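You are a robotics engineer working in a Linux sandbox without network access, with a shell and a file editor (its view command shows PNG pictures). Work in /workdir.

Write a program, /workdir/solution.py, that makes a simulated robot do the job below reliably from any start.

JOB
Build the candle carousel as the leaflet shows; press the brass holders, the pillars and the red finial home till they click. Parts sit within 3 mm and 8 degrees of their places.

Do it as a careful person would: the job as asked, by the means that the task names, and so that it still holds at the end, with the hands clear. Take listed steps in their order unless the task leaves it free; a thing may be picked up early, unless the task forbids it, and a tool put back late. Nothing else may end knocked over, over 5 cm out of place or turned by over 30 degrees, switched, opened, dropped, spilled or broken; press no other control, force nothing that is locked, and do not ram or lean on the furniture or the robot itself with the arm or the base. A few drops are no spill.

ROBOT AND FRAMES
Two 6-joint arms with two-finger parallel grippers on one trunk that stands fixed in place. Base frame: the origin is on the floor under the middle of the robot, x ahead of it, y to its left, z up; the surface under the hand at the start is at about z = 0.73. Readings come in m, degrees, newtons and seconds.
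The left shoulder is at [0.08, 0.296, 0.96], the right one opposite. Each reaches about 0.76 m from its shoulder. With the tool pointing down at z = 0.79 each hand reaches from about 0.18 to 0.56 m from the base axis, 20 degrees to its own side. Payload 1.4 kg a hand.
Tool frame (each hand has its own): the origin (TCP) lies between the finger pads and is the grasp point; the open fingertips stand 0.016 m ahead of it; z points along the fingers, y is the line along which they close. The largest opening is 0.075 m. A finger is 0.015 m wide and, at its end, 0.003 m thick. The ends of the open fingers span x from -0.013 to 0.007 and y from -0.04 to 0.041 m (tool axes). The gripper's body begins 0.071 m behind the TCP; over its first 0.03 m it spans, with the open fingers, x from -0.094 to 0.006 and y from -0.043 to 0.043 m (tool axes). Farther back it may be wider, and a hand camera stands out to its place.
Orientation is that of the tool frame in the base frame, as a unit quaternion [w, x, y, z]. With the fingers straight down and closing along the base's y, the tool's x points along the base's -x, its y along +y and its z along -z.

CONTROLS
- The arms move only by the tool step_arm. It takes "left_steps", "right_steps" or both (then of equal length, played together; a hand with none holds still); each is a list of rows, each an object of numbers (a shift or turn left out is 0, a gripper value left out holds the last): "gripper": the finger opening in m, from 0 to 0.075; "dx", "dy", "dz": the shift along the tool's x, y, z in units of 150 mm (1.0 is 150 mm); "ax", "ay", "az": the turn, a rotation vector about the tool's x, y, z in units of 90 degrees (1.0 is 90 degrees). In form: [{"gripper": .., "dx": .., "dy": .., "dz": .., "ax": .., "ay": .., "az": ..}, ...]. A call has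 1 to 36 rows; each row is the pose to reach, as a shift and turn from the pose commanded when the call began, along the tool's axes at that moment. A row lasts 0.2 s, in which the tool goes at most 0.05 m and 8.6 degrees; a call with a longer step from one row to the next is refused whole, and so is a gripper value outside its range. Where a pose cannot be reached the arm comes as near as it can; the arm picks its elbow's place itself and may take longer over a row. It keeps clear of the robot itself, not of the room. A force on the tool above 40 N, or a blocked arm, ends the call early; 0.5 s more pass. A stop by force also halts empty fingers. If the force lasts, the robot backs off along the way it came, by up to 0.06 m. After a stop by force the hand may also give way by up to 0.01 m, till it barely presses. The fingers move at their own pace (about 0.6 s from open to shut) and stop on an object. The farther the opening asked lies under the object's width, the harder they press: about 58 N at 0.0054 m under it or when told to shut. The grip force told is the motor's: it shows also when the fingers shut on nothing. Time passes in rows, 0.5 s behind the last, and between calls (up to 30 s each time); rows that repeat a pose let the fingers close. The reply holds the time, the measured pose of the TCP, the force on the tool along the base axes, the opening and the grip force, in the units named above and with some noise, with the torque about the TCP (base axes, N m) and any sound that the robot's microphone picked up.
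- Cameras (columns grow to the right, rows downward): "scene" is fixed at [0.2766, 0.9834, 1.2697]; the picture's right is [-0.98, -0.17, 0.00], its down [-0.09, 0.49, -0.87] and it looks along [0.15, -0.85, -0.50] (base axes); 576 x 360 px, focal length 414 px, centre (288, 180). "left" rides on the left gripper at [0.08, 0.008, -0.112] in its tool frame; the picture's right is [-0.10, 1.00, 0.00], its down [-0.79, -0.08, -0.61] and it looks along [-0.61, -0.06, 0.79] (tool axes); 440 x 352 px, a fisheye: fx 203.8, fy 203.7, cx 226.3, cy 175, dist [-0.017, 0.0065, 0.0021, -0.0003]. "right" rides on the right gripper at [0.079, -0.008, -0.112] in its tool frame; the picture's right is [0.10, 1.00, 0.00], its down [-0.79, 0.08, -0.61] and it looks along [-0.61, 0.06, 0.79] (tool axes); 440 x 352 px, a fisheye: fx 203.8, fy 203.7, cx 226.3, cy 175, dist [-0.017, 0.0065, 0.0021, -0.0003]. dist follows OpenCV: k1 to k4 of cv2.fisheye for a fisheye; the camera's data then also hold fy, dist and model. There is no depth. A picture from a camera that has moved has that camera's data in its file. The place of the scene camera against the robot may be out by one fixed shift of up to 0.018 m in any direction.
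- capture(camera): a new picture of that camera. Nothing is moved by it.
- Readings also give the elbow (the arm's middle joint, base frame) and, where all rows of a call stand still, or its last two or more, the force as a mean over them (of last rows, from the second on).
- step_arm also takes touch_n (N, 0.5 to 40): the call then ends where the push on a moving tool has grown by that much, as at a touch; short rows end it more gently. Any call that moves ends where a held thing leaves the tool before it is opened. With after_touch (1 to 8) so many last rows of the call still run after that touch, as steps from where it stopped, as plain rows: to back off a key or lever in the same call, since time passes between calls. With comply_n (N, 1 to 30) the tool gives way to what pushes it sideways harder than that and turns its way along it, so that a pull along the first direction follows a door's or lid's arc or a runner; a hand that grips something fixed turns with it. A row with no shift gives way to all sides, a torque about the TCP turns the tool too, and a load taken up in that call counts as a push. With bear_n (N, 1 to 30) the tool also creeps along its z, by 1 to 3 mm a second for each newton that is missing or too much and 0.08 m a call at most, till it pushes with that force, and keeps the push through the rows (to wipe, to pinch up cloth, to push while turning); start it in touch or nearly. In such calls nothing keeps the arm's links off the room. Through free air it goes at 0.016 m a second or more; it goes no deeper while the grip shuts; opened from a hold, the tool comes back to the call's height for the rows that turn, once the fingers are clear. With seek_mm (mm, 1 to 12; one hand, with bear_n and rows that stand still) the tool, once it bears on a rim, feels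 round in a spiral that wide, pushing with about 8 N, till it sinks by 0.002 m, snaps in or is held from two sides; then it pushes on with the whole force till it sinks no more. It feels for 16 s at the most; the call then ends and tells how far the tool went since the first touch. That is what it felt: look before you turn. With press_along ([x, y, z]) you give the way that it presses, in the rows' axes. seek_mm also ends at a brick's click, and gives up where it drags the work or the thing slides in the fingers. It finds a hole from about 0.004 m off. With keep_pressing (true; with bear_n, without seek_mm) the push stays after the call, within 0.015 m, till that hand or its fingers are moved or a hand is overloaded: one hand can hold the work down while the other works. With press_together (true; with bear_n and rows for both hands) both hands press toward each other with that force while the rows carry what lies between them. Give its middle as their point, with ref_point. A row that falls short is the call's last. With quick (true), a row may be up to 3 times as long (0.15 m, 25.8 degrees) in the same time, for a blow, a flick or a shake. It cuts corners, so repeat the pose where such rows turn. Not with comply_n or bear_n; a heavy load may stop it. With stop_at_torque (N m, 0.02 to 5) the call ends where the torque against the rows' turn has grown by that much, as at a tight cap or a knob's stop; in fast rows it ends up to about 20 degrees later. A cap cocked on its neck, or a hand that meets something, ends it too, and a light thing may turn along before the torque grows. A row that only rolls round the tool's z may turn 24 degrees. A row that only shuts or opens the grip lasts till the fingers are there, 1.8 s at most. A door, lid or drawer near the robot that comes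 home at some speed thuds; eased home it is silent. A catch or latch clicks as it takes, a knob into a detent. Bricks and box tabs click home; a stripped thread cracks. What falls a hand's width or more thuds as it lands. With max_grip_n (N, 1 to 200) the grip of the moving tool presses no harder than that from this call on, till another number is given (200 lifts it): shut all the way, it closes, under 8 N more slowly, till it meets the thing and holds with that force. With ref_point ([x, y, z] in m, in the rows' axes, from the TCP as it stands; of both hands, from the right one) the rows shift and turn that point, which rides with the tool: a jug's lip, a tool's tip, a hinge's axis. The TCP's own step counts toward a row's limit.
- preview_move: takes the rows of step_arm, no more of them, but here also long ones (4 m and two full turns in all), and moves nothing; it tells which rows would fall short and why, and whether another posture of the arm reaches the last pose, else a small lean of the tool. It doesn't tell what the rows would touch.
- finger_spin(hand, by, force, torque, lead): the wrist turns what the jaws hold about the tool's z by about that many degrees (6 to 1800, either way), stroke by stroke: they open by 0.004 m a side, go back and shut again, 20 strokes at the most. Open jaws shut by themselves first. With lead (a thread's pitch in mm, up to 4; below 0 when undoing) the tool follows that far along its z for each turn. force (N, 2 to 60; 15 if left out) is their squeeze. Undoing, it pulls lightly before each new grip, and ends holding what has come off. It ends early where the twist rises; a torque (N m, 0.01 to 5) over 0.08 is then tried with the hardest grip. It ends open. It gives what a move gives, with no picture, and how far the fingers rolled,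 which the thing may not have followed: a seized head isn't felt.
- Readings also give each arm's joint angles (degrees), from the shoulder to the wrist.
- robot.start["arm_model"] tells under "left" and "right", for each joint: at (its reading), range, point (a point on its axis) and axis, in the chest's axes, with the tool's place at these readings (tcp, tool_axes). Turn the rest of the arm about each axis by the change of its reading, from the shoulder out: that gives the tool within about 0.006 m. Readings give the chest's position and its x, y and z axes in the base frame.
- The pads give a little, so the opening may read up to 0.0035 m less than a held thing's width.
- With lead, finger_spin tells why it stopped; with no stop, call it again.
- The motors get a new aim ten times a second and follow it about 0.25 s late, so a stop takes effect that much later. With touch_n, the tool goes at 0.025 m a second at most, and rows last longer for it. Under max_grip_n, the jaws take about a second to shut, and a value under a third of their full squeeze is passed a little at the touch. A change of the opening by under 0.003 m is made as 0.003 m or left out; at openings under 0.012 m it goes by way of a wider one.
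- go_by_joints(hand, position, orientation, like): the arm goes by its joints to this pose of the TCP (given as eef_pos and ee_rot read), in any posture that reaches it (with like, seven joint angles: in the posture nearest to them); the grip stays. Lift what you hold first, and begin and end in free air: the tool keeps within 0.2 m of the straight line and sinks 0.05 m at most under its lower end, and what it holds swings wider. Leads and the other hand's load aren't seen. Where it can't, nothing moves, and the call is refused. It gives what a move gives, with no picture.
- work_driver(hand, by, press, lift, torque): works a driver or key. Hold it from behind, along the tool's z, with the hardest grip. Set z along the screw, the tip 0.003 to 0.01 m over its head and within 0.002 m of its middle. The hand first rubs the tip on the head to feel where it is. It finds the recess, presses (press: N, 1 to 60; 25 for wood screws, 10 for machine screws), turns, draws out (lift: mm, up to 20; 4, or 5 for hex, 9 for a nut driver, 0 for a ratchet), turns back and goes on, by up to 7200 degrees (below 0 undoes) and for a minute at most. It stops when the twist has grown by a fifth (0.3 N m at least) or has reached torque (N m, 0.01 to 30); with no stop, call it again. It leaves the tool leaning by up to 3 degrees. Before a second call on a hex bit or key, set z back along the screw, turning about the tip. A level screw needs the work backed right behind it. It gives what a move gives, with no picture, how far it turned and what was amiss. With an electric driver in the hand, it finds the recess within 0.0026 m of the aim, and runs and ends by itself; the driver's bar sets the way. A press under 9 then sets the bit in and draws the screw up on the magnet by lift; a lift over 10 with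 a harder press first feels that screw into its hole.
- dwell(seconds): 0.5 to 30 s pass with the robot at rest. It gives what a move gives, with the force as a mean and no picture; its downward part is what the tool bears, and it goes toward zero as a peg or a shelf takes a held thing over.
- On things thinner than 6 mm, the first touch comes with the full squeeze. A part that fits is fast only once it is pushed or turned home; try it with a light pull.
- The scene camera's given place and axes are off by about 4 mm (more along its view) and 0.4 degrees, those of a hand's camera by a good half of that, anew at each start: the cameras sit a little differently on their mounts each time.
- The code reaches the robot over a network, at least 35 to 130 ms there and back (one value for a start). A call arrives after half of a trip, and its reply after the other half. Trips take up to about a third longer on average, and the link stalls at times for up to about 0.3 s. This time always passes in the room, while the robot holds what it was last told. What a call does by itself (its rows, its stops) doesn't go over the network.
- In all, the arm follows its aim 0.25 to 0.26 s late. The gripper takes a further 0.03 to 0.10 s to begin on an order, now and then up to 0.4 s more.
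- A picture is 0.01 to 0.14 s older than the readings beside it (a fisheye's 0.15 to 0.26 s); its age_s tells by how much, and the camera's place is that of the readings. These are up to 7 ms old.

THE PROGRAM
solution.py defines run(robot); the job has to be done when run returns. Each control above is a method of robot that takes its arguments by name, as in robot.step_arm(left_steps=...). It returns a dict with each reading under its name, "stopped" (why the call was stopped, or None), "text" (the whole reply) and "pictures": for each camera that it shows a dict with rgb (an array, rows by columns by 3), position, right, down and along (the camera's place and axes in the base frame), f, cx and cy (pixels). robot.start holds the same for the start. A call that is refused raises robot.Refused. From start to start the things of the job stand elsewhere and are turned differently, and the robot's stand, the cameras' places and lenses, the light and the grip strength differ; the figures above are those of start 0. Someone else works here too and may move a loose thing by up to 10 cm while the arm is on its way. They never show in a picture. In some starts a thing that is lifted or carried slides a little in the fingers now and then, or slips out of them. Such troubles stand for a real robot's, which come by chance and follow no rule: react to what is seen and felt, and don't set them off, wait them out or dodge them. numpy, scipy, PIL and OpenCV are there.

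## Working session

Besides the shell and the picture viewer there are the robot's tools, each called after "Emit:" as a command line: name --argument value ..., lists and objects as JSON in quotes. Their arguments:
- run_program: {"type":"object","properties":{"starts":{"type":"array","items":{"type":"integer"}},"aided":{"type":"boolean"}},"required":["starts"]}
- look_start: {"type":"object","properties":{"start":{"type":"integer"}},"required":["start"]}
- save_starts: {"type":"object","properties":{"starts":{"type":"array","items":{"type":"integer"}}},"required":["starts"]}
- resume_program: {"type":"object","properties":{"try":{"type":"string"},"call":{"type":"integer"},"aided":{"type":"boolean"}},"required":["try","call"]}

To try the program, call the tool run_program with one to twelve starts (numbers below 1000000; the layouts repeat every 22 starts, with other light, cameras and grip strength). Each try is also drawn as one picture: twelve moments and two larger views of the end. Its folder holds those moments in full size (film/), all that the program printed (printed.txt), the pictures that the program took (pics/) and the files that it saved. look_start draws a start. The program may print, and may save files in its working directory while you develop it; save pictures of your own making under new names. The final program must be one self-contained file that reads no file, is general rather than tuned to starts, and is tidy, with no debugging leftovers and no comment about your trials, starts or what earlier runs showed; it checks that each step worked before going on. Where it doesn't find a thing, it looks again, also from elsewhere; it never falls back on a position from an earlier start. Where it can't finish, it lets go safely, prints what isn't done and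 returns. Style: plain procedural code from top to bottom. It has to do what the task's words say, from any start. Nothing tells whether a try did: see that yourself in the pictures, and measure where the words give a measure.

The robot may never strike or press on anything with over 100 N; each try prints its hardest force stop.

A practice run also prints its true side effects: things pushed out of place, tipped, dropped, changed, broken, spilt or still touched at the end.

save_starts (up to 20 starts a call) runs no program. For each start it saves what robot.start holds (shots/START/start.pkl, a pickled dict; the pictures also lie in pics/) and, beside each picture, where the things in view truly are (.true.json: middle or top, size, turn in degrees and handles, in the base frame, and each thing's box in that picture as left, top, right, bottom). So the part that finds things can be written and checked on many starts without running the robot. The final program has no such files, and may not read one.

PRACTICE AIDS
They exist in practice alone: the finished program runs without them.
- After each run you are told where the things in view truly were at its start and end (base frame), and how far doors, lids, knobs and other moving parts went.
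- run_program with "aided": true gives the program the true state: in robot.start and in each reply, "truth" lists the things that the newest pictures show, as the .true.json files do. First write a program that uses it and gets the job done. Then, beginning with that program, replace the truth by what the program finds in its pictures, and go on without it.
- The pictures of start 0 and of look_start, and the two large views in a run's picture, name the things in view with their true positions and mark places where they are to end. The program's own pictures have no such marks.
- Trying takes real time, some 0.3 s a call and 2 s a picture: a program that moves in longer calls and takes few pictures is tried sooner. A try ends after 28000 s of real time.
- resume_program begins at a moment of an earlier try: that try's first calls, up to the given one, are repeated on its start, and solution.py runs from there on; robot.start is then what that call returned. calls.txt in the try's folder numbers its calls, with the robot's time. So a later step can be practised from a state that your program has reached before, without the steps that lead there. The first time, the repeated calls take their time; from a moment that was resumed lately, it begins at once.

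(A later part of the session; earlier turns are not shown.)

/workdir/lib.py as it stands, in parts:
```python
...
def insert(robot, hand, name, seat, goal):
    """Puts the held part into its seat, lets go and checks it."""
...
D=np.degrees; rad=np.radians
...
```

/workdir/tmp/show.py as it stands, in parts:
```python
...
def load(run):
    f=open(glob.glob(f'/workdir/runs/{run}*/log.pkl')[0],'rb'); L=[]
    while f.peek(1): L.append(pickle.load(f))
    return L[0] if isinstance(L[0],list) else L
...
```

View /workdir/tmp/a.png

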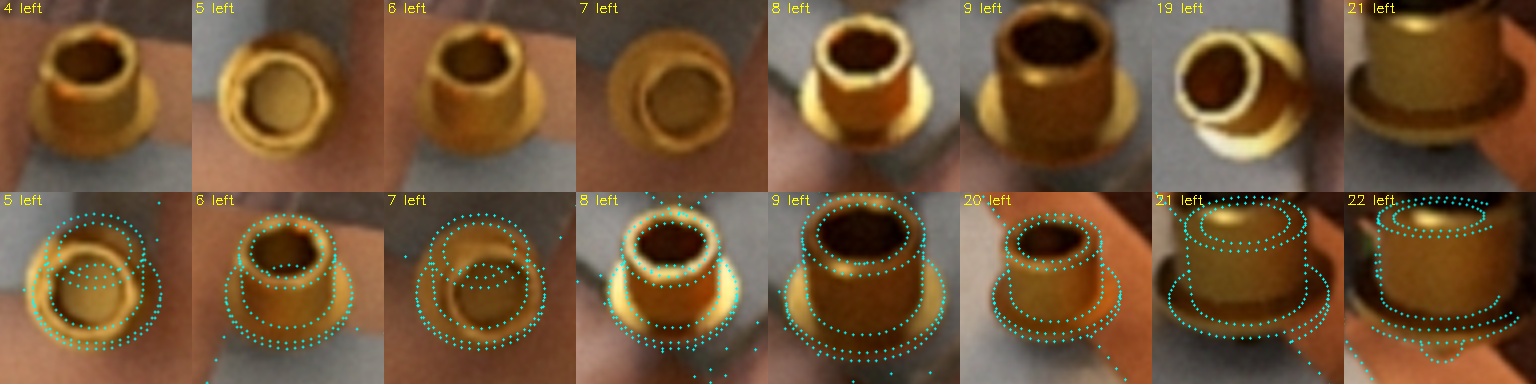

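```bash
cd /workdir; for s in 30 ; do echo "=== $s"; grep -v "vigour\|== call\|examine" runs/026_start$s/trace.txt | awk '/CROSSBAR/{p=1} p' | tr -s ' ' | cut -c1-190 | head -70; done; echo; echo "=== 41";  grep -v "vigour\|== call\|examine" runs/026_start41/trace.txt | awk '/CROSSBAR/{p=1} p' | tr -s ' ' | cut -c1-150 | head -70
```

```text
=== 30
 269/39 CROSSBAR crossbar [ 0 0 135] cost 3.0
 269/39 plan crossbar [ 118. -240. 12.] t0 h0 cost 3.0 right lean 24/-24 at [ -1. -70. 8.]
 292/41 look right fit 0.37 innov [-2.9 -0.7 -3. -0.1 0. 0.2] base [ 0. 0. -0.]
 292/41 at crossbar share 0.68 cover -0.14 [ 0.5 -0.4 0.2 -0.3 -1. 0.2] miss [-0.16 -2.79 -4.81]
 301/42 look right fit 0.32 innov [-1.4 -0.6 -1.1 -0.2 0. 0. ] base [-0. 0. -0.]
 301/42 held crossbar opening 25.2 share 0.70 moved [-0.5 -1.2 -0.4 0.8 0.5 0.5] lean 25/-24 at [ -2. -70. 8.]
 301/42 carry crossbar cost 1.8 to seat
 313/44 measure 0.70 off [-3.3 0.3 61.2] tilt [0.7 1. ] F [-2. -0. 0.] TT [-0.3 0. ]
 316/46 measure 0.70 off [ 0.6 -1.6 54.2] tilt [0.3 0.4] F [2. 2. 0.] TT [-0.4 0. ]
 325/46 aimed [0.5 0.1] from 6.5
 330/46 pushed 4 N reads [-3. -4.2 37.3] F [-2. -1. 1.]
 332/48 measure 0.82 off [-5.7 -4.1 58.3] tilt [ 4.4 -14.7] F [ 1. 0. -1.] TT [-2.4 0.6]
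 345/49 look right fit 0.68 innov [-5.3 -0.9 -4.3 0.1 0.4 0. ] base [0. 0. 0.]
 345/50 refit 0.16
 345/50 measure 0.74 off [-70.1 -15.5 -6.6] tilt [16.7 -9.9] F [1. 1. 2.] TT [-1.1 -0.3]
 354/50 aimed [-0.8 -0.6] from -1.5
 358/50 pushed 4 N reads [ -9.4 -10.2 27.6] F [-2. -2. 3.]
 359/51 look right fit 0.67 innov [-2.9 -1.1 -3. -0. 0.1 -0. ] base [-0.3 0.2 0.2]
 359/52 measure 0.75 off [-21.2 -7.5 25.4] tilt [ -3.1 -10.8] F [5. 4. 2.] TT [2.1 0.3]
 364/52 pushed 3 N reads [ -8.8 -11.7 23.8] F [0. 0. 5.]
 365/54 measure 0.76 off [-20.3 -10.7 24.6] tilt [ -3.8 -11.3] F [4. 4. 4.] TT [2.5 1.3]
 369/54 pushed 3 N reads [ -8.4 -14.2 21.8] F [ 0. 2. 10.]
 370/56 measure 0.77 off [-25.7 -13.8 24.5] tilt [ -3.3 -10.2] F [-3. -3. -2.] TT [2.5 1.3]
 374/56 pushed 3 N reads [-10.9 -19.8 17.2] F [2. 2. 6.]
 376/58 refit 0.15
 376/58 measure 0.29 off [-51.7 -22.1 21.2] tilt [ 4.5 -20.3] F [ 2. -0. -0.] TT [1.1 0.4]
 384/58 !! right None ['right hand out of reach, approached as far as the arm can: row 29 (row 29: the arm would meet the other arm; short by 0.003 m and 1.0 degrees)'] F [-2.3 -0.8 1.1]
 386/58 LOST crossbar [-91. -78. 88.] t30 h-10
 387/58 !! right None ['right hand out of reach, approached as far as the arm can: row 4 (row 4: the arm would meet the other arm; short by 0.006 m and 1.0 degrees)'] F [ 1.2 0.1 -0.2]
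 397/58 no way for left [0.31 0.01 1.01] leeway -16 gaps [45.08 28.45]
 397/59 no way for left [0.31 0.1 1.01] leeway -4 gaps [45.08 27.37]
 397/60 CROSSBAR crossbar [ 0 0 135] cost inf
 397/60 no plan [ -60. -113. 0.] t1 h171
 397/60 LOST crossbar [ -60. -113. 0.] t1 h171
 406/60 no way for right [ 0.4 -0.22 1.01] leeway -16 gaps [28.85 38.02]
 406/61 no way for right [ 0.4 -0.13 1.01] leeway -9 gaps [28.85 37.56]
 406/62 CROSSBAR crossbar [ 0 0 135] cost 1.7
 406/62 plan crossbar [-94. -67. 20.] t0 h50 cost 1.7 left lean 8/24 at [ 1. -68. 7.]
 413/63 LOST crossbar [-94. -67. 20.] t0 h50
 413/63 no way for left [0.31 0.02 1.01] leeway -16 gaps [37.74 28.42]
 413/64 no way for left [0.3 0.1 1.01] leeway -1 gaps [37.74 27.63]
 413/65 preview [-21. 31. 58. 88. -10. -44.] 21 every row is in reach
 413/65 preview [-21. 31. 58. 88. -10. -44.] 21 every row is in reach
 413/65 preview [-21. 31. 58. 88. -10. -44.] 21 every row is in reach
 413/65 no way for left [0.36 0.21 1.01] leeway 1 gaps [37.74 38.62]
 429/67 no way for right [ 0.4 -0.13 1.01] leeway -16 gaps [28.9 37.94]
 429/68 no way for right [ 0.35 -0.32 1.01] leeway -7 gaps [28.9 37.32]
 429/69 no way for left [0.37 0.13 1.01] leeway -16 gaps [35.19 37.97]
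 429/70 preview [-9. 42. 40. 89. -0. 10.] 24 every row is in reach
 429/70 preview [-9. 42. 40. 89. -0. 10.] 24 every row is in reach
 429/70 preview [-9. 42. 40. 89. -0. 10.] 24 every row is in reach
 429/70 no way for left [0.44 0.28 1.01] leeway -0 gaps [35.19 37.39]
 429/71 no way for right [ 0.41 -0.21 1.01] leeway -16 gaps [28.9 38.12]
 429/72 no way for right [ 0.36 -0.38 1.01] leeway -18 gaps [28.9 22.51]
 440/74 preview [ -3. 34. 53. 87. -5. -12.] 21 every row is in reach
 440/74 preview [ -3. 34. 53. 87. -5. -12.] 13 every row is in reach
 440/74 preview [ -3. 34. 53. 87. -5. -12.] 13 every row is in reach
 440/74 no way for left [0.41 0.32 1.01] leeway 2 gaps [30.18 38.16]
 446/75 no way for right [ 0.38 -0.16 1.01] leeway -10 gaps [28.94 37.41]
 449/77 CROSSBAR crossbar [ 0 0 135] cost inf
 449/77 no plan [-74. -83. 0.] t0 h-43
 449/77 LOST crossbar [-74. -83. 0.] t0 h-43
 456/77 no way for left [0.31 0.02 1.01] leeway -16 gaps [35.23 28.36]
 456/78 no way for left [0.32 0.09 1.01] leeway -14 gaps [35.23 27.68]
 456/79 CROSSBAR crossbar [ 0 0 135] cost inf
 456/79 no plan [-71. -83. -0.] t0 h-85

=== 41
 258/39 CROSSBAR crossbar [ 0 0 135] cost 3.1
 258/39 plan crossbar [ 118. -240. 12.] t0 h0 cost 3.1 right lean 8/-30 at [ -2. -69. 8.]
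 284/41 look right fit 0.34 innov [-0.7 1.5 0.5 0. -0.1 -0.3] base [0. 0. 0.]
 284/41 at crossbar share 0.69 cover 0.27 [ 0. 0.1 -0.1 0.1 0.2 0.3] miss [ 3.96 -5.47 -4.74]
 291/42 look right fit 0.37 innov [ 0.8 0.3 0.2 -0.1 -0.1 0. ] base [0. 0. 0.]
 291/42 held crossbar opening 25.3 share 0.62 moved [-0.1 0.2 -1.2 0.4 -0.9 -0.3] lean 8/-30 at [ -2. -70. 9.]
 291/42 carry crossbar cost 2.2 to seat
 304/44 measure 0.79 off [-0.8 -2.9 66.8] tilt [-1.5 0.5] F [-2. -1. 0.] TT [-0.1 0.1]
 308/46 measure 0.82 off [ 0.3 0.7 61.9] tilt [-0.5 1. ] F [-5. -3. -2.] TT [-0.2 0.1]
 311/46 aimed [0.3 0. ] from 4.8
 316/46 pushed 4 N reads [-10.9 -7.7 24. ] F [0. 0. 1.]
 318/48 measure 0.81 off [-5.8 -3.5 24.6] tilt [9.4 0.8] F [3. 3. 0.] TT [-2.8 -0.8]
 322/48 pushed 3 N reads [-10.7 -9.1 12.7] F [-3. -3. 2.]
 324/50 measure 0.78 off [-5.4 -4. 19.4] tilt [ 8.5 -3.7] F [ 3. 2. -0.] TT [-3.3 -0.9]
 331/52 measure 0.76 off [-1.7 -2.1 18.4] tilt [ 3.2 -1.3] F [5. 4. 1.] TT [-2.7 -0.6]
 337/52 aimed [ 0. -0.2] from 0.8
 342/52 pushed 4 N reads [-7. -3.7 12.4] F [-5. -2. 5.]
 344/54 measure 0.77 off [ 0.2 0.1 15.5] tilt [ 6.2 -1.6] F [ 0. -1. -1.] TT [-3. -1.1]
 348/56 measure 0.77 off [-0.4 -2. 13.5] tilt [ 2.7 -0.3] F [4. 3. 0.] TT [-0.8 -1.2]
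 352/56 aimed [ 0.3 -0.1] from 0.0
 357/56 pushed 4 N reads [-2.5 -1.6 -2. ] F [-3. -2. 3.]
 358/58 measure 0.71 off [-1.1 -1.2 0.6] tilt [5.1 0. ] F [ 0. -1. -1.] TT [-0.5 -0.3]
 364/60 SEATED? crossbar click False share 0.73 off [-0.8 -0.2 0.6] tilt [ 2.9 -0. ]
 364/60 FAN fan [ 0 0 146] cost 0.8
 364/60 plan fan [ 35. 271. -0.] t0 h108 cost 0.8 left lean 42/-0 at [-0. 0. 27.]
 386/62 look left fit 0.40 innov [ 0.3 -0.1 -0.4 -0.1 -0.1 0. ] base [0. 0. 0.]
 386/62 at fan share 0.45 cover 0.69 [-0.1 0. 0.2 -0.1 -0.1 0. ] miss [-0.62 -2.32 -2.17]
 394/63 look left fit 0.02 innov [-1.4 0.2 -0.7 0.1 0.4 -0. ] base [0. 0. 0.]
 394/63 held fan opening 26.4 share 0.42 moved [ 6.8 -0.2 10. -3.8 -1.7 -4.7] lean 41/-0 at [ 0. 0. 38.]
 394/63 carry fan cost 0.8 to seat
 410/65 refit 0.38
 410/65 measure 0.38 off [-1.9 2.5 44.9] tilt [ 0.5 -1.3] F [ 0. -1. 1.] TT [-0.6 -0.2]
 414/67 refit 0.39
 414/67 measure 0.39 off [-1. 1.1 40.3] tilt [-0.5 1.2] F [ 3. -2. 2.] TT [-0. -0.8]
 420/67 aimed [-0.2 -0.1] from 0.4
 424/67 pushed 4 N reads [ 0.3 -2.6 36.4] F [-1. 1. 5.]
 426/69 refit 0.39
 426/69 measure 0.39 off [ 1.2 -3.2 40.3] tilt [-0.9 2.1] F [ 1. -1. -1.] TT [-0. -0.8]
 431/71 refit 0.39
 431/71 measure 0.39 off [-2.2 0.6 48.9] tilt [ 0.7 -0.4] F [-5. 3. -2.] TT [-0.5 -0.3]
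 437/71 aimed [-0.4 -0. ] from 5.0
 442/71 pushed 4 N reads [-0.2 -1.5 37.6] F [-2. -0. 7.]
 443/73 refit 0.38
 443/73 measure 0.38 off [-0.8 1.1 40.3] tilt [ 0.4 -0.4] F [ 1. -1. 1.] TT [-0.1 -0.7]
 447/75 refit 0.39
 447/75 measure 0.39 off [ 0.3 -1.7 40.7] tilt [ 0.7 -0.7] F [ 1. 0. -1.] TT [-0.6 -0.2]
 447/75 aimed [ 0.9 -1.4] from 0.7
 454/75 pushed 4 N reads [-1.8 2.3 20.5] F [-1. 2. 1.]
 455/77 refit 0.40
 455/77 measure 0.40 off [-0.4 0.9 23. ] tilt [ 2.2 -3.4] F [ 0. 0. -1.] TT [-0.8 0. ]
 462/77 pushed 3 N reads [ 0.3 -2.2 -2.8] F [0. 0. 9.]
 463/79 measure 0.44 off [ 0.6 -1. 0.2] tilt [ 0.3 -0.4] F [ 2. -1. -0.] TT [-0. -0.4]
 469/81 SEATED? fan click False share 0.45 off [ 0.5 -0.2 0.3] tilt [0.1 0. ]
 469/81 FINIAL finial [ 0 0 177] cost 1.6
 469/81 plan finial [ -93. -367. 0.] t0 h-14 cost 1.6 right lean 49/-0 at [-1. -2. 17.]
 485/82 plan finial [ -90. -372. 10.] t90 h125 cost inf None 
 485/82 FINIAL finial [ 0 0 177] cost 4.8
 485/82 plan finial [ -90. -372. 10.] t90 h125 cost 4.8 right lean -91/-0 at [-3. -0. 15.]
 503/84 at finial share 0.74 cover 0.43 [-0.1 0.2 -0.5 -0.2 -0.1 -0.3] miss [-0.69 0.23 -2.51]
 510/85 held finial opening 18.6 share 0.81 moved [-0.3 0.1 0.8 -0. 1.7 -0.4] lean -90/0 at [-4. 0. 15.]
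 510/85 carry finial cost 4.4 to rest
 525/86 laid finial [ -42. -354. 11.] t90 h-114
 525/87 FINIAL finial [ 0 0 177] cost 2.6
 525/87 plan finial [ -42. -354. 9.] t90 h-114 cost 2.6 right lean 63/0 at [-3. -0. 16.]
 539/89 at finial share 0.82 cover 0.86 [-0.6 0.1 0.1 -0.1 0. 0.3] miss [-0.41 2.39 -2.81]
 548/90 held finial opening 18.6 share 0.72 moved [ 0.6 0. -0. -0.1 -0.4 0.3] lean 63/-0 at [-2. 0. 17.]
 548/90 carry finial cost 1.9 to seat
 563/91 look right fit 0.48 innov [-0.7 0.7 0.2 -0.3 -0.1 -0.1] base [ 1.1 -1.9 -0.5]
 563/92 look left fit 0.56 innov [ 0.9 -0.8 -0.9 0.2 0.3 0.1] base [-0.7 0.9 0.4]
 563/92 measure 0.45 off [-2.4 7.3 20.9] tilt [ 0.2 -0.2] F [-0. -0. 1.] TT [-0. -0.4]
```

```bash
cd /workdir; python tmp/show.py 026_start30 4 62 3 44:crossbar 45:crossbar 46:crossbar 47:crossbar 44n:crossbar 45n:crossbar 46n:crossbar 47n:crossbar
```

```text
(no output)
```

View /workdir/tmp/a.png

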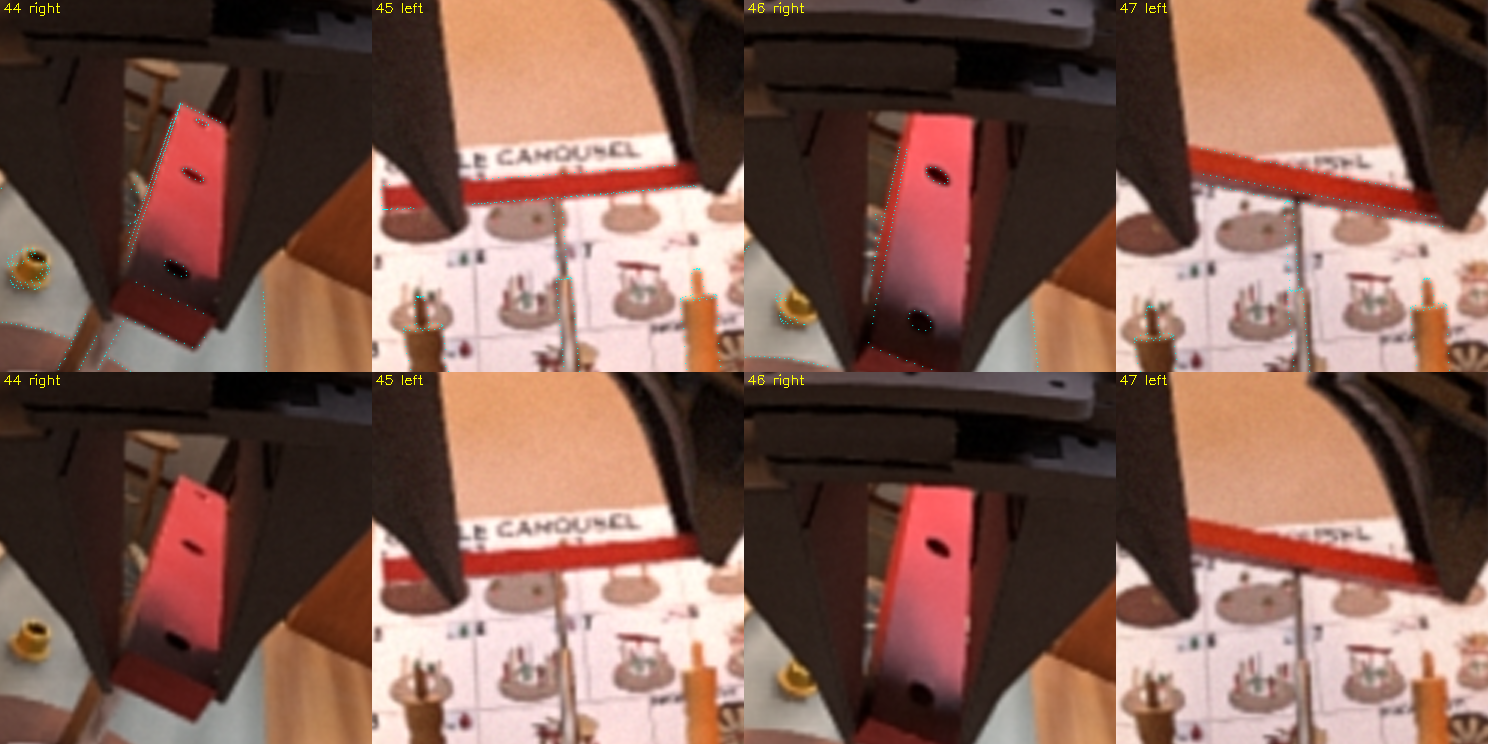

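```bash
cd /workdir; cat > tmp/n1.py <<'E'
import pickle,glob,numpy as np,sys
sys.path.insert(0,'/workdir'); from lib import *
M=[m for f in sorted(glob.glob('/workdir/runs/026*/moves.pkl')) for m in pickle.load(open(f,'rb')) if m['tags'][0]=='nudge' and len(m['Q'])==3]
print(len(M))
for j in range(6):
    rows=[]
    for m in M:
        rest=m['Q'][0][j]; p=D(m['Q'][1][j]-rest); e=D(m['Q'][2][j]-rest); got=D(m['q1'][j]-m['q0'][j])
        if abs(p)<1e-9: rows.append((0,0,got,0)); continue
        small=abs(e)<[.7,.5,.5,.9,.7,.7][j]+1e-6 and abs(abs(p)-D(m['kick'][j])-abs(e)/[.5,.5,.5,.38,.32,.5][j])<1e-3
        rows.append((1 if small else 2,e if small else e-np.sign(e)*D(m['lag'][j]),got,p))
    r=np.array(rows); z=r[r[:,0]==0]; print('j%d'%(j+1),'idle n',len(z),'rms %.3f'%np.sqrt((z[:,2]**2).mean()),'p95 %.2f'%np.percentile(abs(z[:,2]),95))
    for c in (1,2):
        for s in (1,-1):
            for lo,hi in ((0,.15),(.15,.35),(.35,.9),(.9,5)):
                a=r[(r[:,0]==c)&(r[:,1]*s>lo)&(r[:,1]*s<=hi)]
                if len(a)>3: e=(a[:,2]-a[:,1])*s; print('   ','small' if c==1 else 'big  ','%+d'%s,(lo,hi),'n',len(a),'err mean %.2f sd %.2f'%(e.mean(),e.std()),'stuck %.2f'%(abs(a[:,2])<.03).mean())
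E
python tmp/n1.py
```

```text
535
j1 idle n 494 rms 0.064 p95 0.14
    small +1 (0.15, 0.35) n 9 err mean 0.07 sd 0.14 stuck 0.00
    small +1 (0.35, 0.9) n 10 err mean 0.18 sd 0.20 stuck 0.00
    small -1 (0, 0.15) n 4 err mean 0.05 sd 0.16 stuck 0.25
    small -1 (0.15, 0.35) n 6 err mean -0.05 sd 0.15 stuck 0.17
    small -1 (0.35, 0.9) n 7 err mean 0.05 sd 0.22 stuck 0.00
j2 idle n 362 rms 0.085 p95 0.11
    small +1 (0.15, 0.35) n 27 err mean 0.02 sd 0.31 stuck 0.11
    small +1 (0.35, 0.9) n 40 err mean 0.15 sd 0.48 stuck 0.07
    small -1 (0.15, 0.35) n 22 err mean -0.05 sd 0.33 stuck 0.18
    small -1 (0.35, 0.9) n 16 err mean 0.11 sd 0.65 stuck 0.25
    big   +1 (0.35, 0.9) n 36 err mean -0.01 sd 0.40 stuck 0.03
    big   +1 (0.9, 5) n 8 err mean -0.05 sd 0.73 stuck 0.00
    big   -1 (0.35, 0.9) n 16 err mean -0.24 sd 0.46 stuck 0.12
    big   -1 (0.9, 5) n 4 err mean -0.75 sd 0.83 stuck 0.00
j3 idle n 527 rms 0.361 p95 0.25
j4 idle n 32 rms 0.077 p95 0.17
    small +1 (0, 0.15) n 65 err mean 0.07 sd 0.18 stuck 0.29
    small +1 (0.15, 0.35) n 86 err mean 0.01 sd 0.28 stuck 0.24
    small +1 (0.35, 0.9) n 54 err mean -0.01 sd 0.47 stuck 0.11
    small -1 (0, 0.15) n 86 err mean 0.08 sd 0.23 stuck 0.21
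    small -1 (0.15, 0.35) n 89 err mean 0.03 sd 0.31 stuck 0.25
    small -1 (0.35, 0.9) n 97 err mean 0.20 sd 0.41 stuck 0.02
    big   +1 (0.9, 5) n 12 err mean 0.05 sd 0.78 stuck 0.00
    big   -1 (0.9, 5) n 13 err mean -0.14 sd 0.66 stuck 0.00
j5 idle n 112 rms 0.044 p95 0.11
    small +1 (0, 0.15) n 104 err mean 0.02 sd 0.13 stuck 0.27
    small +1 (0.15, 0.35) n 50 err mean 0.01 sd 0.16 stuck 0.18
    small +1 (0.35, 0.9) n 30 err mean 0.24 sd 0.29 stuck 0.00
    small -1 (0, 0.15) n 115 err mean 0.01 sd 0.09 stuck 0.24
    small -1 (0.15, 0.35) n 62 err mean -0.03 sd 0.19 stuck 0.10
    small -1 (0.35, 0.9) n 36 err mean 0.11 sd 0.30 stuck 0.00
    big   +1 (0.35, 0.9) n 4 err mean 0.05 sd 0.09 stuck 0.00
    big   +1 (0.9, 5) n 7 err mean -0.48 sd 0.53 stuck 0.00
    big   -1 (0.35, 0.9) n 6 err mean -0.15 sd 0.42 stuck 0.00
    big   -1 (0.9, 5) n 9 err mean -0.01 sd 0.21 stuck 0.00
j6 idle n 535 rms 0.040 p95 0.09
```

```bash
cd /workdir && ls && wc -l src/*
```

```text
build.py
dev
exp
lib.py
pics
runs
shots
solution.py
src
start0
tmp
  151 src/10_math.py
  100 src/20_model.py
  295 src/30_vision.py
  162 src/40_space.py
  300 src/50_arm.py
   39 src/60_watch.py
   94 src/70_find.py
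  229 src/72_seek.py
  128 src/80_plan.py
  315 src/85_handle.py
   58 src/87_turn.py
  101 src/90_run.py
 1972 total
```

```bash
cd /workdir && cat src/0* src/10* src/20*
```

```text
"""Builds the candle carousel from its kit with two soft arms and their hand cameras.

Every picture is matched against a model of the kit, which tells where the camera, and so the hand, truly is.
Parts are found by colour and measured by their edges. Lengths are in metres unless a table says mm.
"""
import functools

import cv2
import numpy as np
from scipy.linalg import block_diag
from scipy.spatial.transform import Rotation

# ---------------------------------------------------------------- poses

UP = np.array([0., 0., 1.])
RNG = np.random.default_rng(0)
WORLD = {}  # the things, by name
ARM = {}  # what is known of each arm


def norm(v):
    return np.linalg.norm(v, axis=-1)


def unit(v):
    return v / (norm(v)[..., None] + 1e-12)


def turn(v):
    return Rotation.from_rotvec(v).as_matrix()


def rotvec(R):
    return Rotation.from_matrix(R).as_rotvec()


def angle(a, b):
    return np.degrees(np.arccos(np.clip(np.sum(unit(a) * unit(b), -1), -1, 1)))


def pose(o=(0, 0, 0), R=np.eye(3)):
    o, R = np.asarray(o, float), np.asarray(R, float)
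    T = np.zeros(np.broadcast_shapes(o.shape[:-1], R.shape[:-2]) + (4, 4))
    T[..., :3, :3], T[..., :3, 3], T[..., 3, 3] = R, o, 1
    return T


def spin(axis, a):
    """Poses that turn by the angles a about the x, y or z axis (0, 1 or 2)."""
    a = np.asarray(a, float)
    i, j = (axis + 1) % 3, (axis + 2) % 3
    T = pose(np.zeros(a.shape + (3,)))
    T[..., i, i] = T[..., j, j] = np.cos(a)
    T[..., j, i], T[..., i, j] = np.sin(a), -np.sin(a)
    return T


def inv(T):
    R = np.swapaxes(T[..., :3, :3], -1, -2)
    return pose(-(R @ T[..., :3, 3:])[..., 0], R)


def apply(T, X):
    return np.asarray(X, float) @ np.swapaxes(T[..., :3, :3], -1, -2) + (T[..., None, :3, 3] if T.ndim > 2 else T[:3, 3])


def moved(T, x):
    """T shifted by x[:3] and turned by x[3:] about its own origin, in world axes."""
    return pose(T[:3, 3] + x[:3], turn(x[3:]) @ T[:3, :3])


def change(T0, T1):
    return np.r_[T1[:3, 3] - T0[:3, 3], rotvec(T1[:3, :3] @ T0[:3, :3].T)]


def aligned(a, b):
    """The smallest turn that takes the direction a to b."""
    return turn(unit(np.cross(a, b) + 1e-9) * np.radians(angle(a, b)))


def spread(shift, rotation):
    """A pose covariance from standard deviations in mm and degrees."""
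    return np.diag(np.r_[np.broadcast_to(shift, 3) / 1000, np.radians(np.broadcast_to(rotation, 3))] ** 2)


# ---------------------------------------------------------------- arm kinematics

SIDE = {'left': 1, 'right': -1}
OTHER = {'left': 'right', 'right': 'left'}
SHOULDER = {hand: np.array([.06, .3 * side, .96]) for hand, side in SIDE.items()}
LOW = np.radians([-120, -80, 30, -85, -84, -114])
HIGH = np.radians([120, 112, 165, 85, 84, 114])
LINKS = [(0, 0, 0), (.02, 0, 0), (0, 0, .264), (-.06, 0, .245), (0, 0, .074), (0, 0, 0)]
AXES = [2, 1, 1, 1, 0, 2]
TCP = np.array([.044, 0, .1663])


def shoulder(hand):
    return SHOULDER[hand] + ARM[hand]['error'][6:9]


def chain(hand, q):
    """The frames of the six joints and of the tool."""
    T, frames = pose(shoulder(hand)), []
    for j in range(6):
        T = T @ pose(LINKS[j]) @ spin(AXES[j], q[..., j])
        frames.append(T)
    return frames + [T @ pose(TCP)]


def forward(hand, q):
    return chain(hand, q)[-1]


def jacobian(hand, q, point):
    frames = chain(hand, q)
    axes = np.array([T[:3, a] for T, a in zip(frames, AXES)])
    return np.vstack([np.cross(axes, point - np.array([T[:3, 3] for T in frames[:6]])).T, axes.T])


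def inverse(hand, T):
    """Joint angles for tool poses; where the arm is too short, its elbow is straight and beyond the limit."""
    w = T[..., :3, 3] - T[..., :3, :3] @ TCP - shoulder(hand)
    q1 = np.arctan2(w[..., 1], w[..., 0])
    M = spin(2, -q1) @ T
    pitch = np.arctan2(-M[..., 2, 2], M[..., 0, 2]) + np.pi / 2
    x = np.hypot(w[..., 0], w[..., 1]) - .02 - .074 * np.sin(pitch)
    z = w[..., 2] - .074 * np.cos(pitch)
    upper, lower = .264, np.hypot(.06, .245)
    c = (x * x + z * z - upper ** 2 - lower ** 2) / (2 * upper * lower)
    bend = np.arccos(np.clip(c, -1, 1))
    q2 = np.arctan2(x, z) - np.arctan2(lower * np.sin(bend), upper + lower * np.cos(bend))
    q3 = bend + np.arctan2(.06, .245)
    q5 = np.arcsin(np.clip(-M[..., 1, 2], -1, 1))
    return np.stack([q1, q2, q3, pitch - q2 - q3, q5, np.arctan2(M[..., 1, 0], M[..., 1, 1])], -1)


def leeway(q):
    """Degrees to the nearest joint limit."""
    return np.degrees(np.minimum(q - LOW, HIGH - q).min(-1))


def pointing(point, yaw, tilt):
    """The tool pose whose fingers lean `tilt` degrees from straight down toward the bearing `yaw`."""
    return pose(point) @ spin(2, np.radians(yaw)) @ spin(1, np.radians(180 - np.asarray(tilt)))


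def bearing(hand, point):
    return np.degrees(np.arctan2(point[1] - shoulder(hand)[1], point[0] - shoulder(hand)[0]))


# ---------------------------------------------------------------- the kit (mm)

# log(red / green), log(green / blue) and log brightness of each material against the mat, and how much its hue, warmth and brightness vary
MATERIALS = {'mat': (0, 0, 0, .015, .05, .25), 'table': (.34, .26, -.3, .035, .09, .3), 'base': (.3, .06, -.3, .02, .06, .2),
             'rack': (.14, .17, .05, .022, .06, .3), 'wood': (.44, .52, -.55, .03, .09, .25), 'brass': (.3, .72, -.6, .075, .1, .42),
             'red': (1.15, .15, -.9, .1, .13, .36), 'green': (-.39, .59, -1, .09, .09, .25), 'white': (.06, -.01, .1, .022, .04, .3),
             'steel': (.17, .06, -.3, .018, .05, .25), 'room': (.3, .2, -.9, .1, .2, .6)}


def lathe(colour, profile, at=(0, 0, 0), holes=(), role='seen'):
    """A turned body from its (radius, height) profile; holes are (x, y, z, radius), and those at z = 0 face down."""
    P = np.array(profile, float) / 1000
    solids = [(max(a[0], b[0]), a[1], b[1]) for a, b in zip(P[:-1], P[1:]) if b[1] > a[1] + .001]
    return dict(colour=colour, profile=P, T=pose(np.array(at) / 1000), holes=np.reshape(holes, (-1, 4)) / 1000, role=role, solids=solids,
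                middle=UP * (P[:, 1].min() + P[:, 1].max()) / 2, reach=np.hypot(P[:, 0].max(), np.ptp(P[:, 1]) / 2))


def block(colour, size, at=(0, 0, 0), holes=(), role='seen'):
    """A box that stands on the point `at`."""
    size = np.array(size) / 1000
    return dict(colour=colour, size=size, T=pose(np.array(at) / 1000), holes=np.reshape(holes, (-1, 4)) / 1000, role=role,
                middle=UP * size[2] / 2, reach=norm(size) / 2)


def plate(colour, half, T):
    """A flat convex blade from the corners on its y > 0 side."""
    corners = np.array([(x, -y, 0) for x, y in half] + [(x, y, 0) for x, y in half[::-1]]) / 1000
    return dict(colour=colour, corners=corners, T=T, holes=(), role='thin', middle=corners.mean(0), reach=norm(corners - corners.mean(0)).max())


def disc(radius, low, high):
    return [(0, low), (radius, low), (radius, high), (0, high)]


MAT = .742
TABLE = .73
HOLDER_HOLES = [(61, 61), (61, -61), (-61, 61), (-61, -61)]
PILLAR_HOLES = [(0, 66), (0, -66)]
FIR_HOLES = [(31 * np.cos(a), 31 * np.sin(a)) for a in np.radians([60, 180, 300])]
SHAPES = {
    'kit': [block('mat', (340, 800, 12), (-20, 0, -12)),
            block('table', (800, 1100, 30), (165, -105, -42), role='backdrop'),
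            block('room', (400, 1100, 70), (375, -105, -12), role='solid'),
            block('room', (400, 1100, 330), (405, -105, -12), role='solid'),
            block('room', (1600, 200, 1000), (-200, -685, -100), role='solid'),
            block('rack', (30, 220, 12), (-135, 260, 0), [(0, y, 12, 4.7) for y in (-90, -30, 30, 90)]),
            block('rack', (30, 160, 12), (-70, -230, 0), [(0, y, 12, 3.25) for y in (-60, 0, 60)]),
            block('rack', (30, 220, 15), (-145, -260, 0)),
            block('rack', (30, 105, 14), (25, -197.5, 0)),
            block('rack', (60, 60, 20), (25, -330, 0), [(0, 0, 20, 4.7)]),
            block('rack', (44, 10, 12.5), (118, -195, 0)),
            block('rack', (44, 10, 12.5), (118, -285, 0))],
    'base': [lathe('base', disc(107.6, 2.6, 20), holes=[(x, y, 20, 4.4) for x, y in HOLDER_HOLES + PILLAR_HOLES]),
             lathe('brass', disc(9.9, 20.4, 29.3), holes=[(0, 0, 29.3, 4.5)])],
    'holder': [lathe('brass', [(0, 0), (2.6, 0), (3.8, 1.7), (3.8, 10.6), (15, 10.6), (15, 13), (10.8, 13), (10.8, 28), (8, 28), (8, 13), (0, 13)])],
    'pillar': [lathe('wood', [(0, 0), (2.3, 0), (3.9, 1.7), (3.9, 11), (9, 11), (9, 25), (7.6, 29.5), (9, 34), (7.6, 39.5), (8.5, 44), (8.5, 94),
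                              (7.6, 99), (9, 104), (7.6, 109), (9, 113), (9, 126), (2.9, 126), (2.9, 136.5), (1.5, 140), (0, 140)])],
    'turntable': [lathe('white', disc(48.2, 26.6, 34), holes=[(x, y, 34, 3) for x, y in FIR_HOLES]),
                  lathe('steel', [(0, 0), (.8, 0), (3.9, 4.5), (3.9, 30), (3.5, 30), (3.5, 146), (2, 146), (2, 184.5), (1, 186), (0, 186)])],
    'fir': [lathe('green', [(0, 16), (13, 16), (13, 25), (8.3, 32), (10.5, 32), (10.5, 37), (6, 45), (7.3, 45), (7.3, 47.5), (.6, 60), (0, 60)]),
            lathe('wood', [(0, 0), (1.2, 0), (2.5, 1.5), (2.5, 7), (6.5, 7), (6.5, 16), (0, 16)])],
    'candle': [lathe('red', [(0, 0), (7, 0), (7, 57.7), (1.8, 65), (0, 65)])],
    'crossbar': [block('red', (24, 160, 10.3), holes=[(0, -66, 10.3, 3.1), (0, 0, 10.3, 4.1), (0, 66, 10.3, 3.1)])],
    'fan': [lathe('wood', disc(15, 0, 31), holes=[(0, 0, 31, 2.45), (0, 0, 0, 2.45)]), lathe('rack', disc(93, 4, 14.5), role='solid')]
    + [plate('rack', [(14, 4.6), (81.1, 17.1), (93, 10.2)], spin(2, a) @ pose(UP * .011) @ spin(0, .422)) for a in np.radians(range(0, 360, 36))],
    'finial': [lathe('red', [(0, 0), (9.8, 0), (9.8, 13), (5.1, 19.2), (.7, 30), (0, 30)], holes=[(0, 0, 0, 2.3)])],
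}


def add(name, T, parent=None):
    """Enters a thing, or its new pose T; it rides on its parent, which is a thing or a hand."""
    thing = WORLD.setdefault(name, dict(kind=name.split()[0], views=[], seated=False, troubles=0))
    thing.update(T=T if parent is None else inv(where(parent)) @ T, parent=parent)


def where(name):
    if name in SIDE:
        return ARM[name]['T']
    thing = WORLD[name]
    return thing['T'] if thing['parent'] is None else where(thing['parent']) @ thing['T']


def put(name, T):
    add(name, T, WORLD[name]['parent'])


def family(name):
    """The thing and all that it rides on."""
    return [name] + (family(WORLD[name]['parent']) if name in WORLD and WORLD[name]['parent'] else [])


def bodies(roles, without=()):
    found = []
    for name, thing in WORLD.items():
        T, names = where(name), family(name)
        if not set(names) & set(without):
            found += [dict(b, T=T @ b['T'], names=names) for b in SHAPES[thing['kind']] if b['role'] in roles]
    return found

cat: 'src/0*': No such file or directory
```

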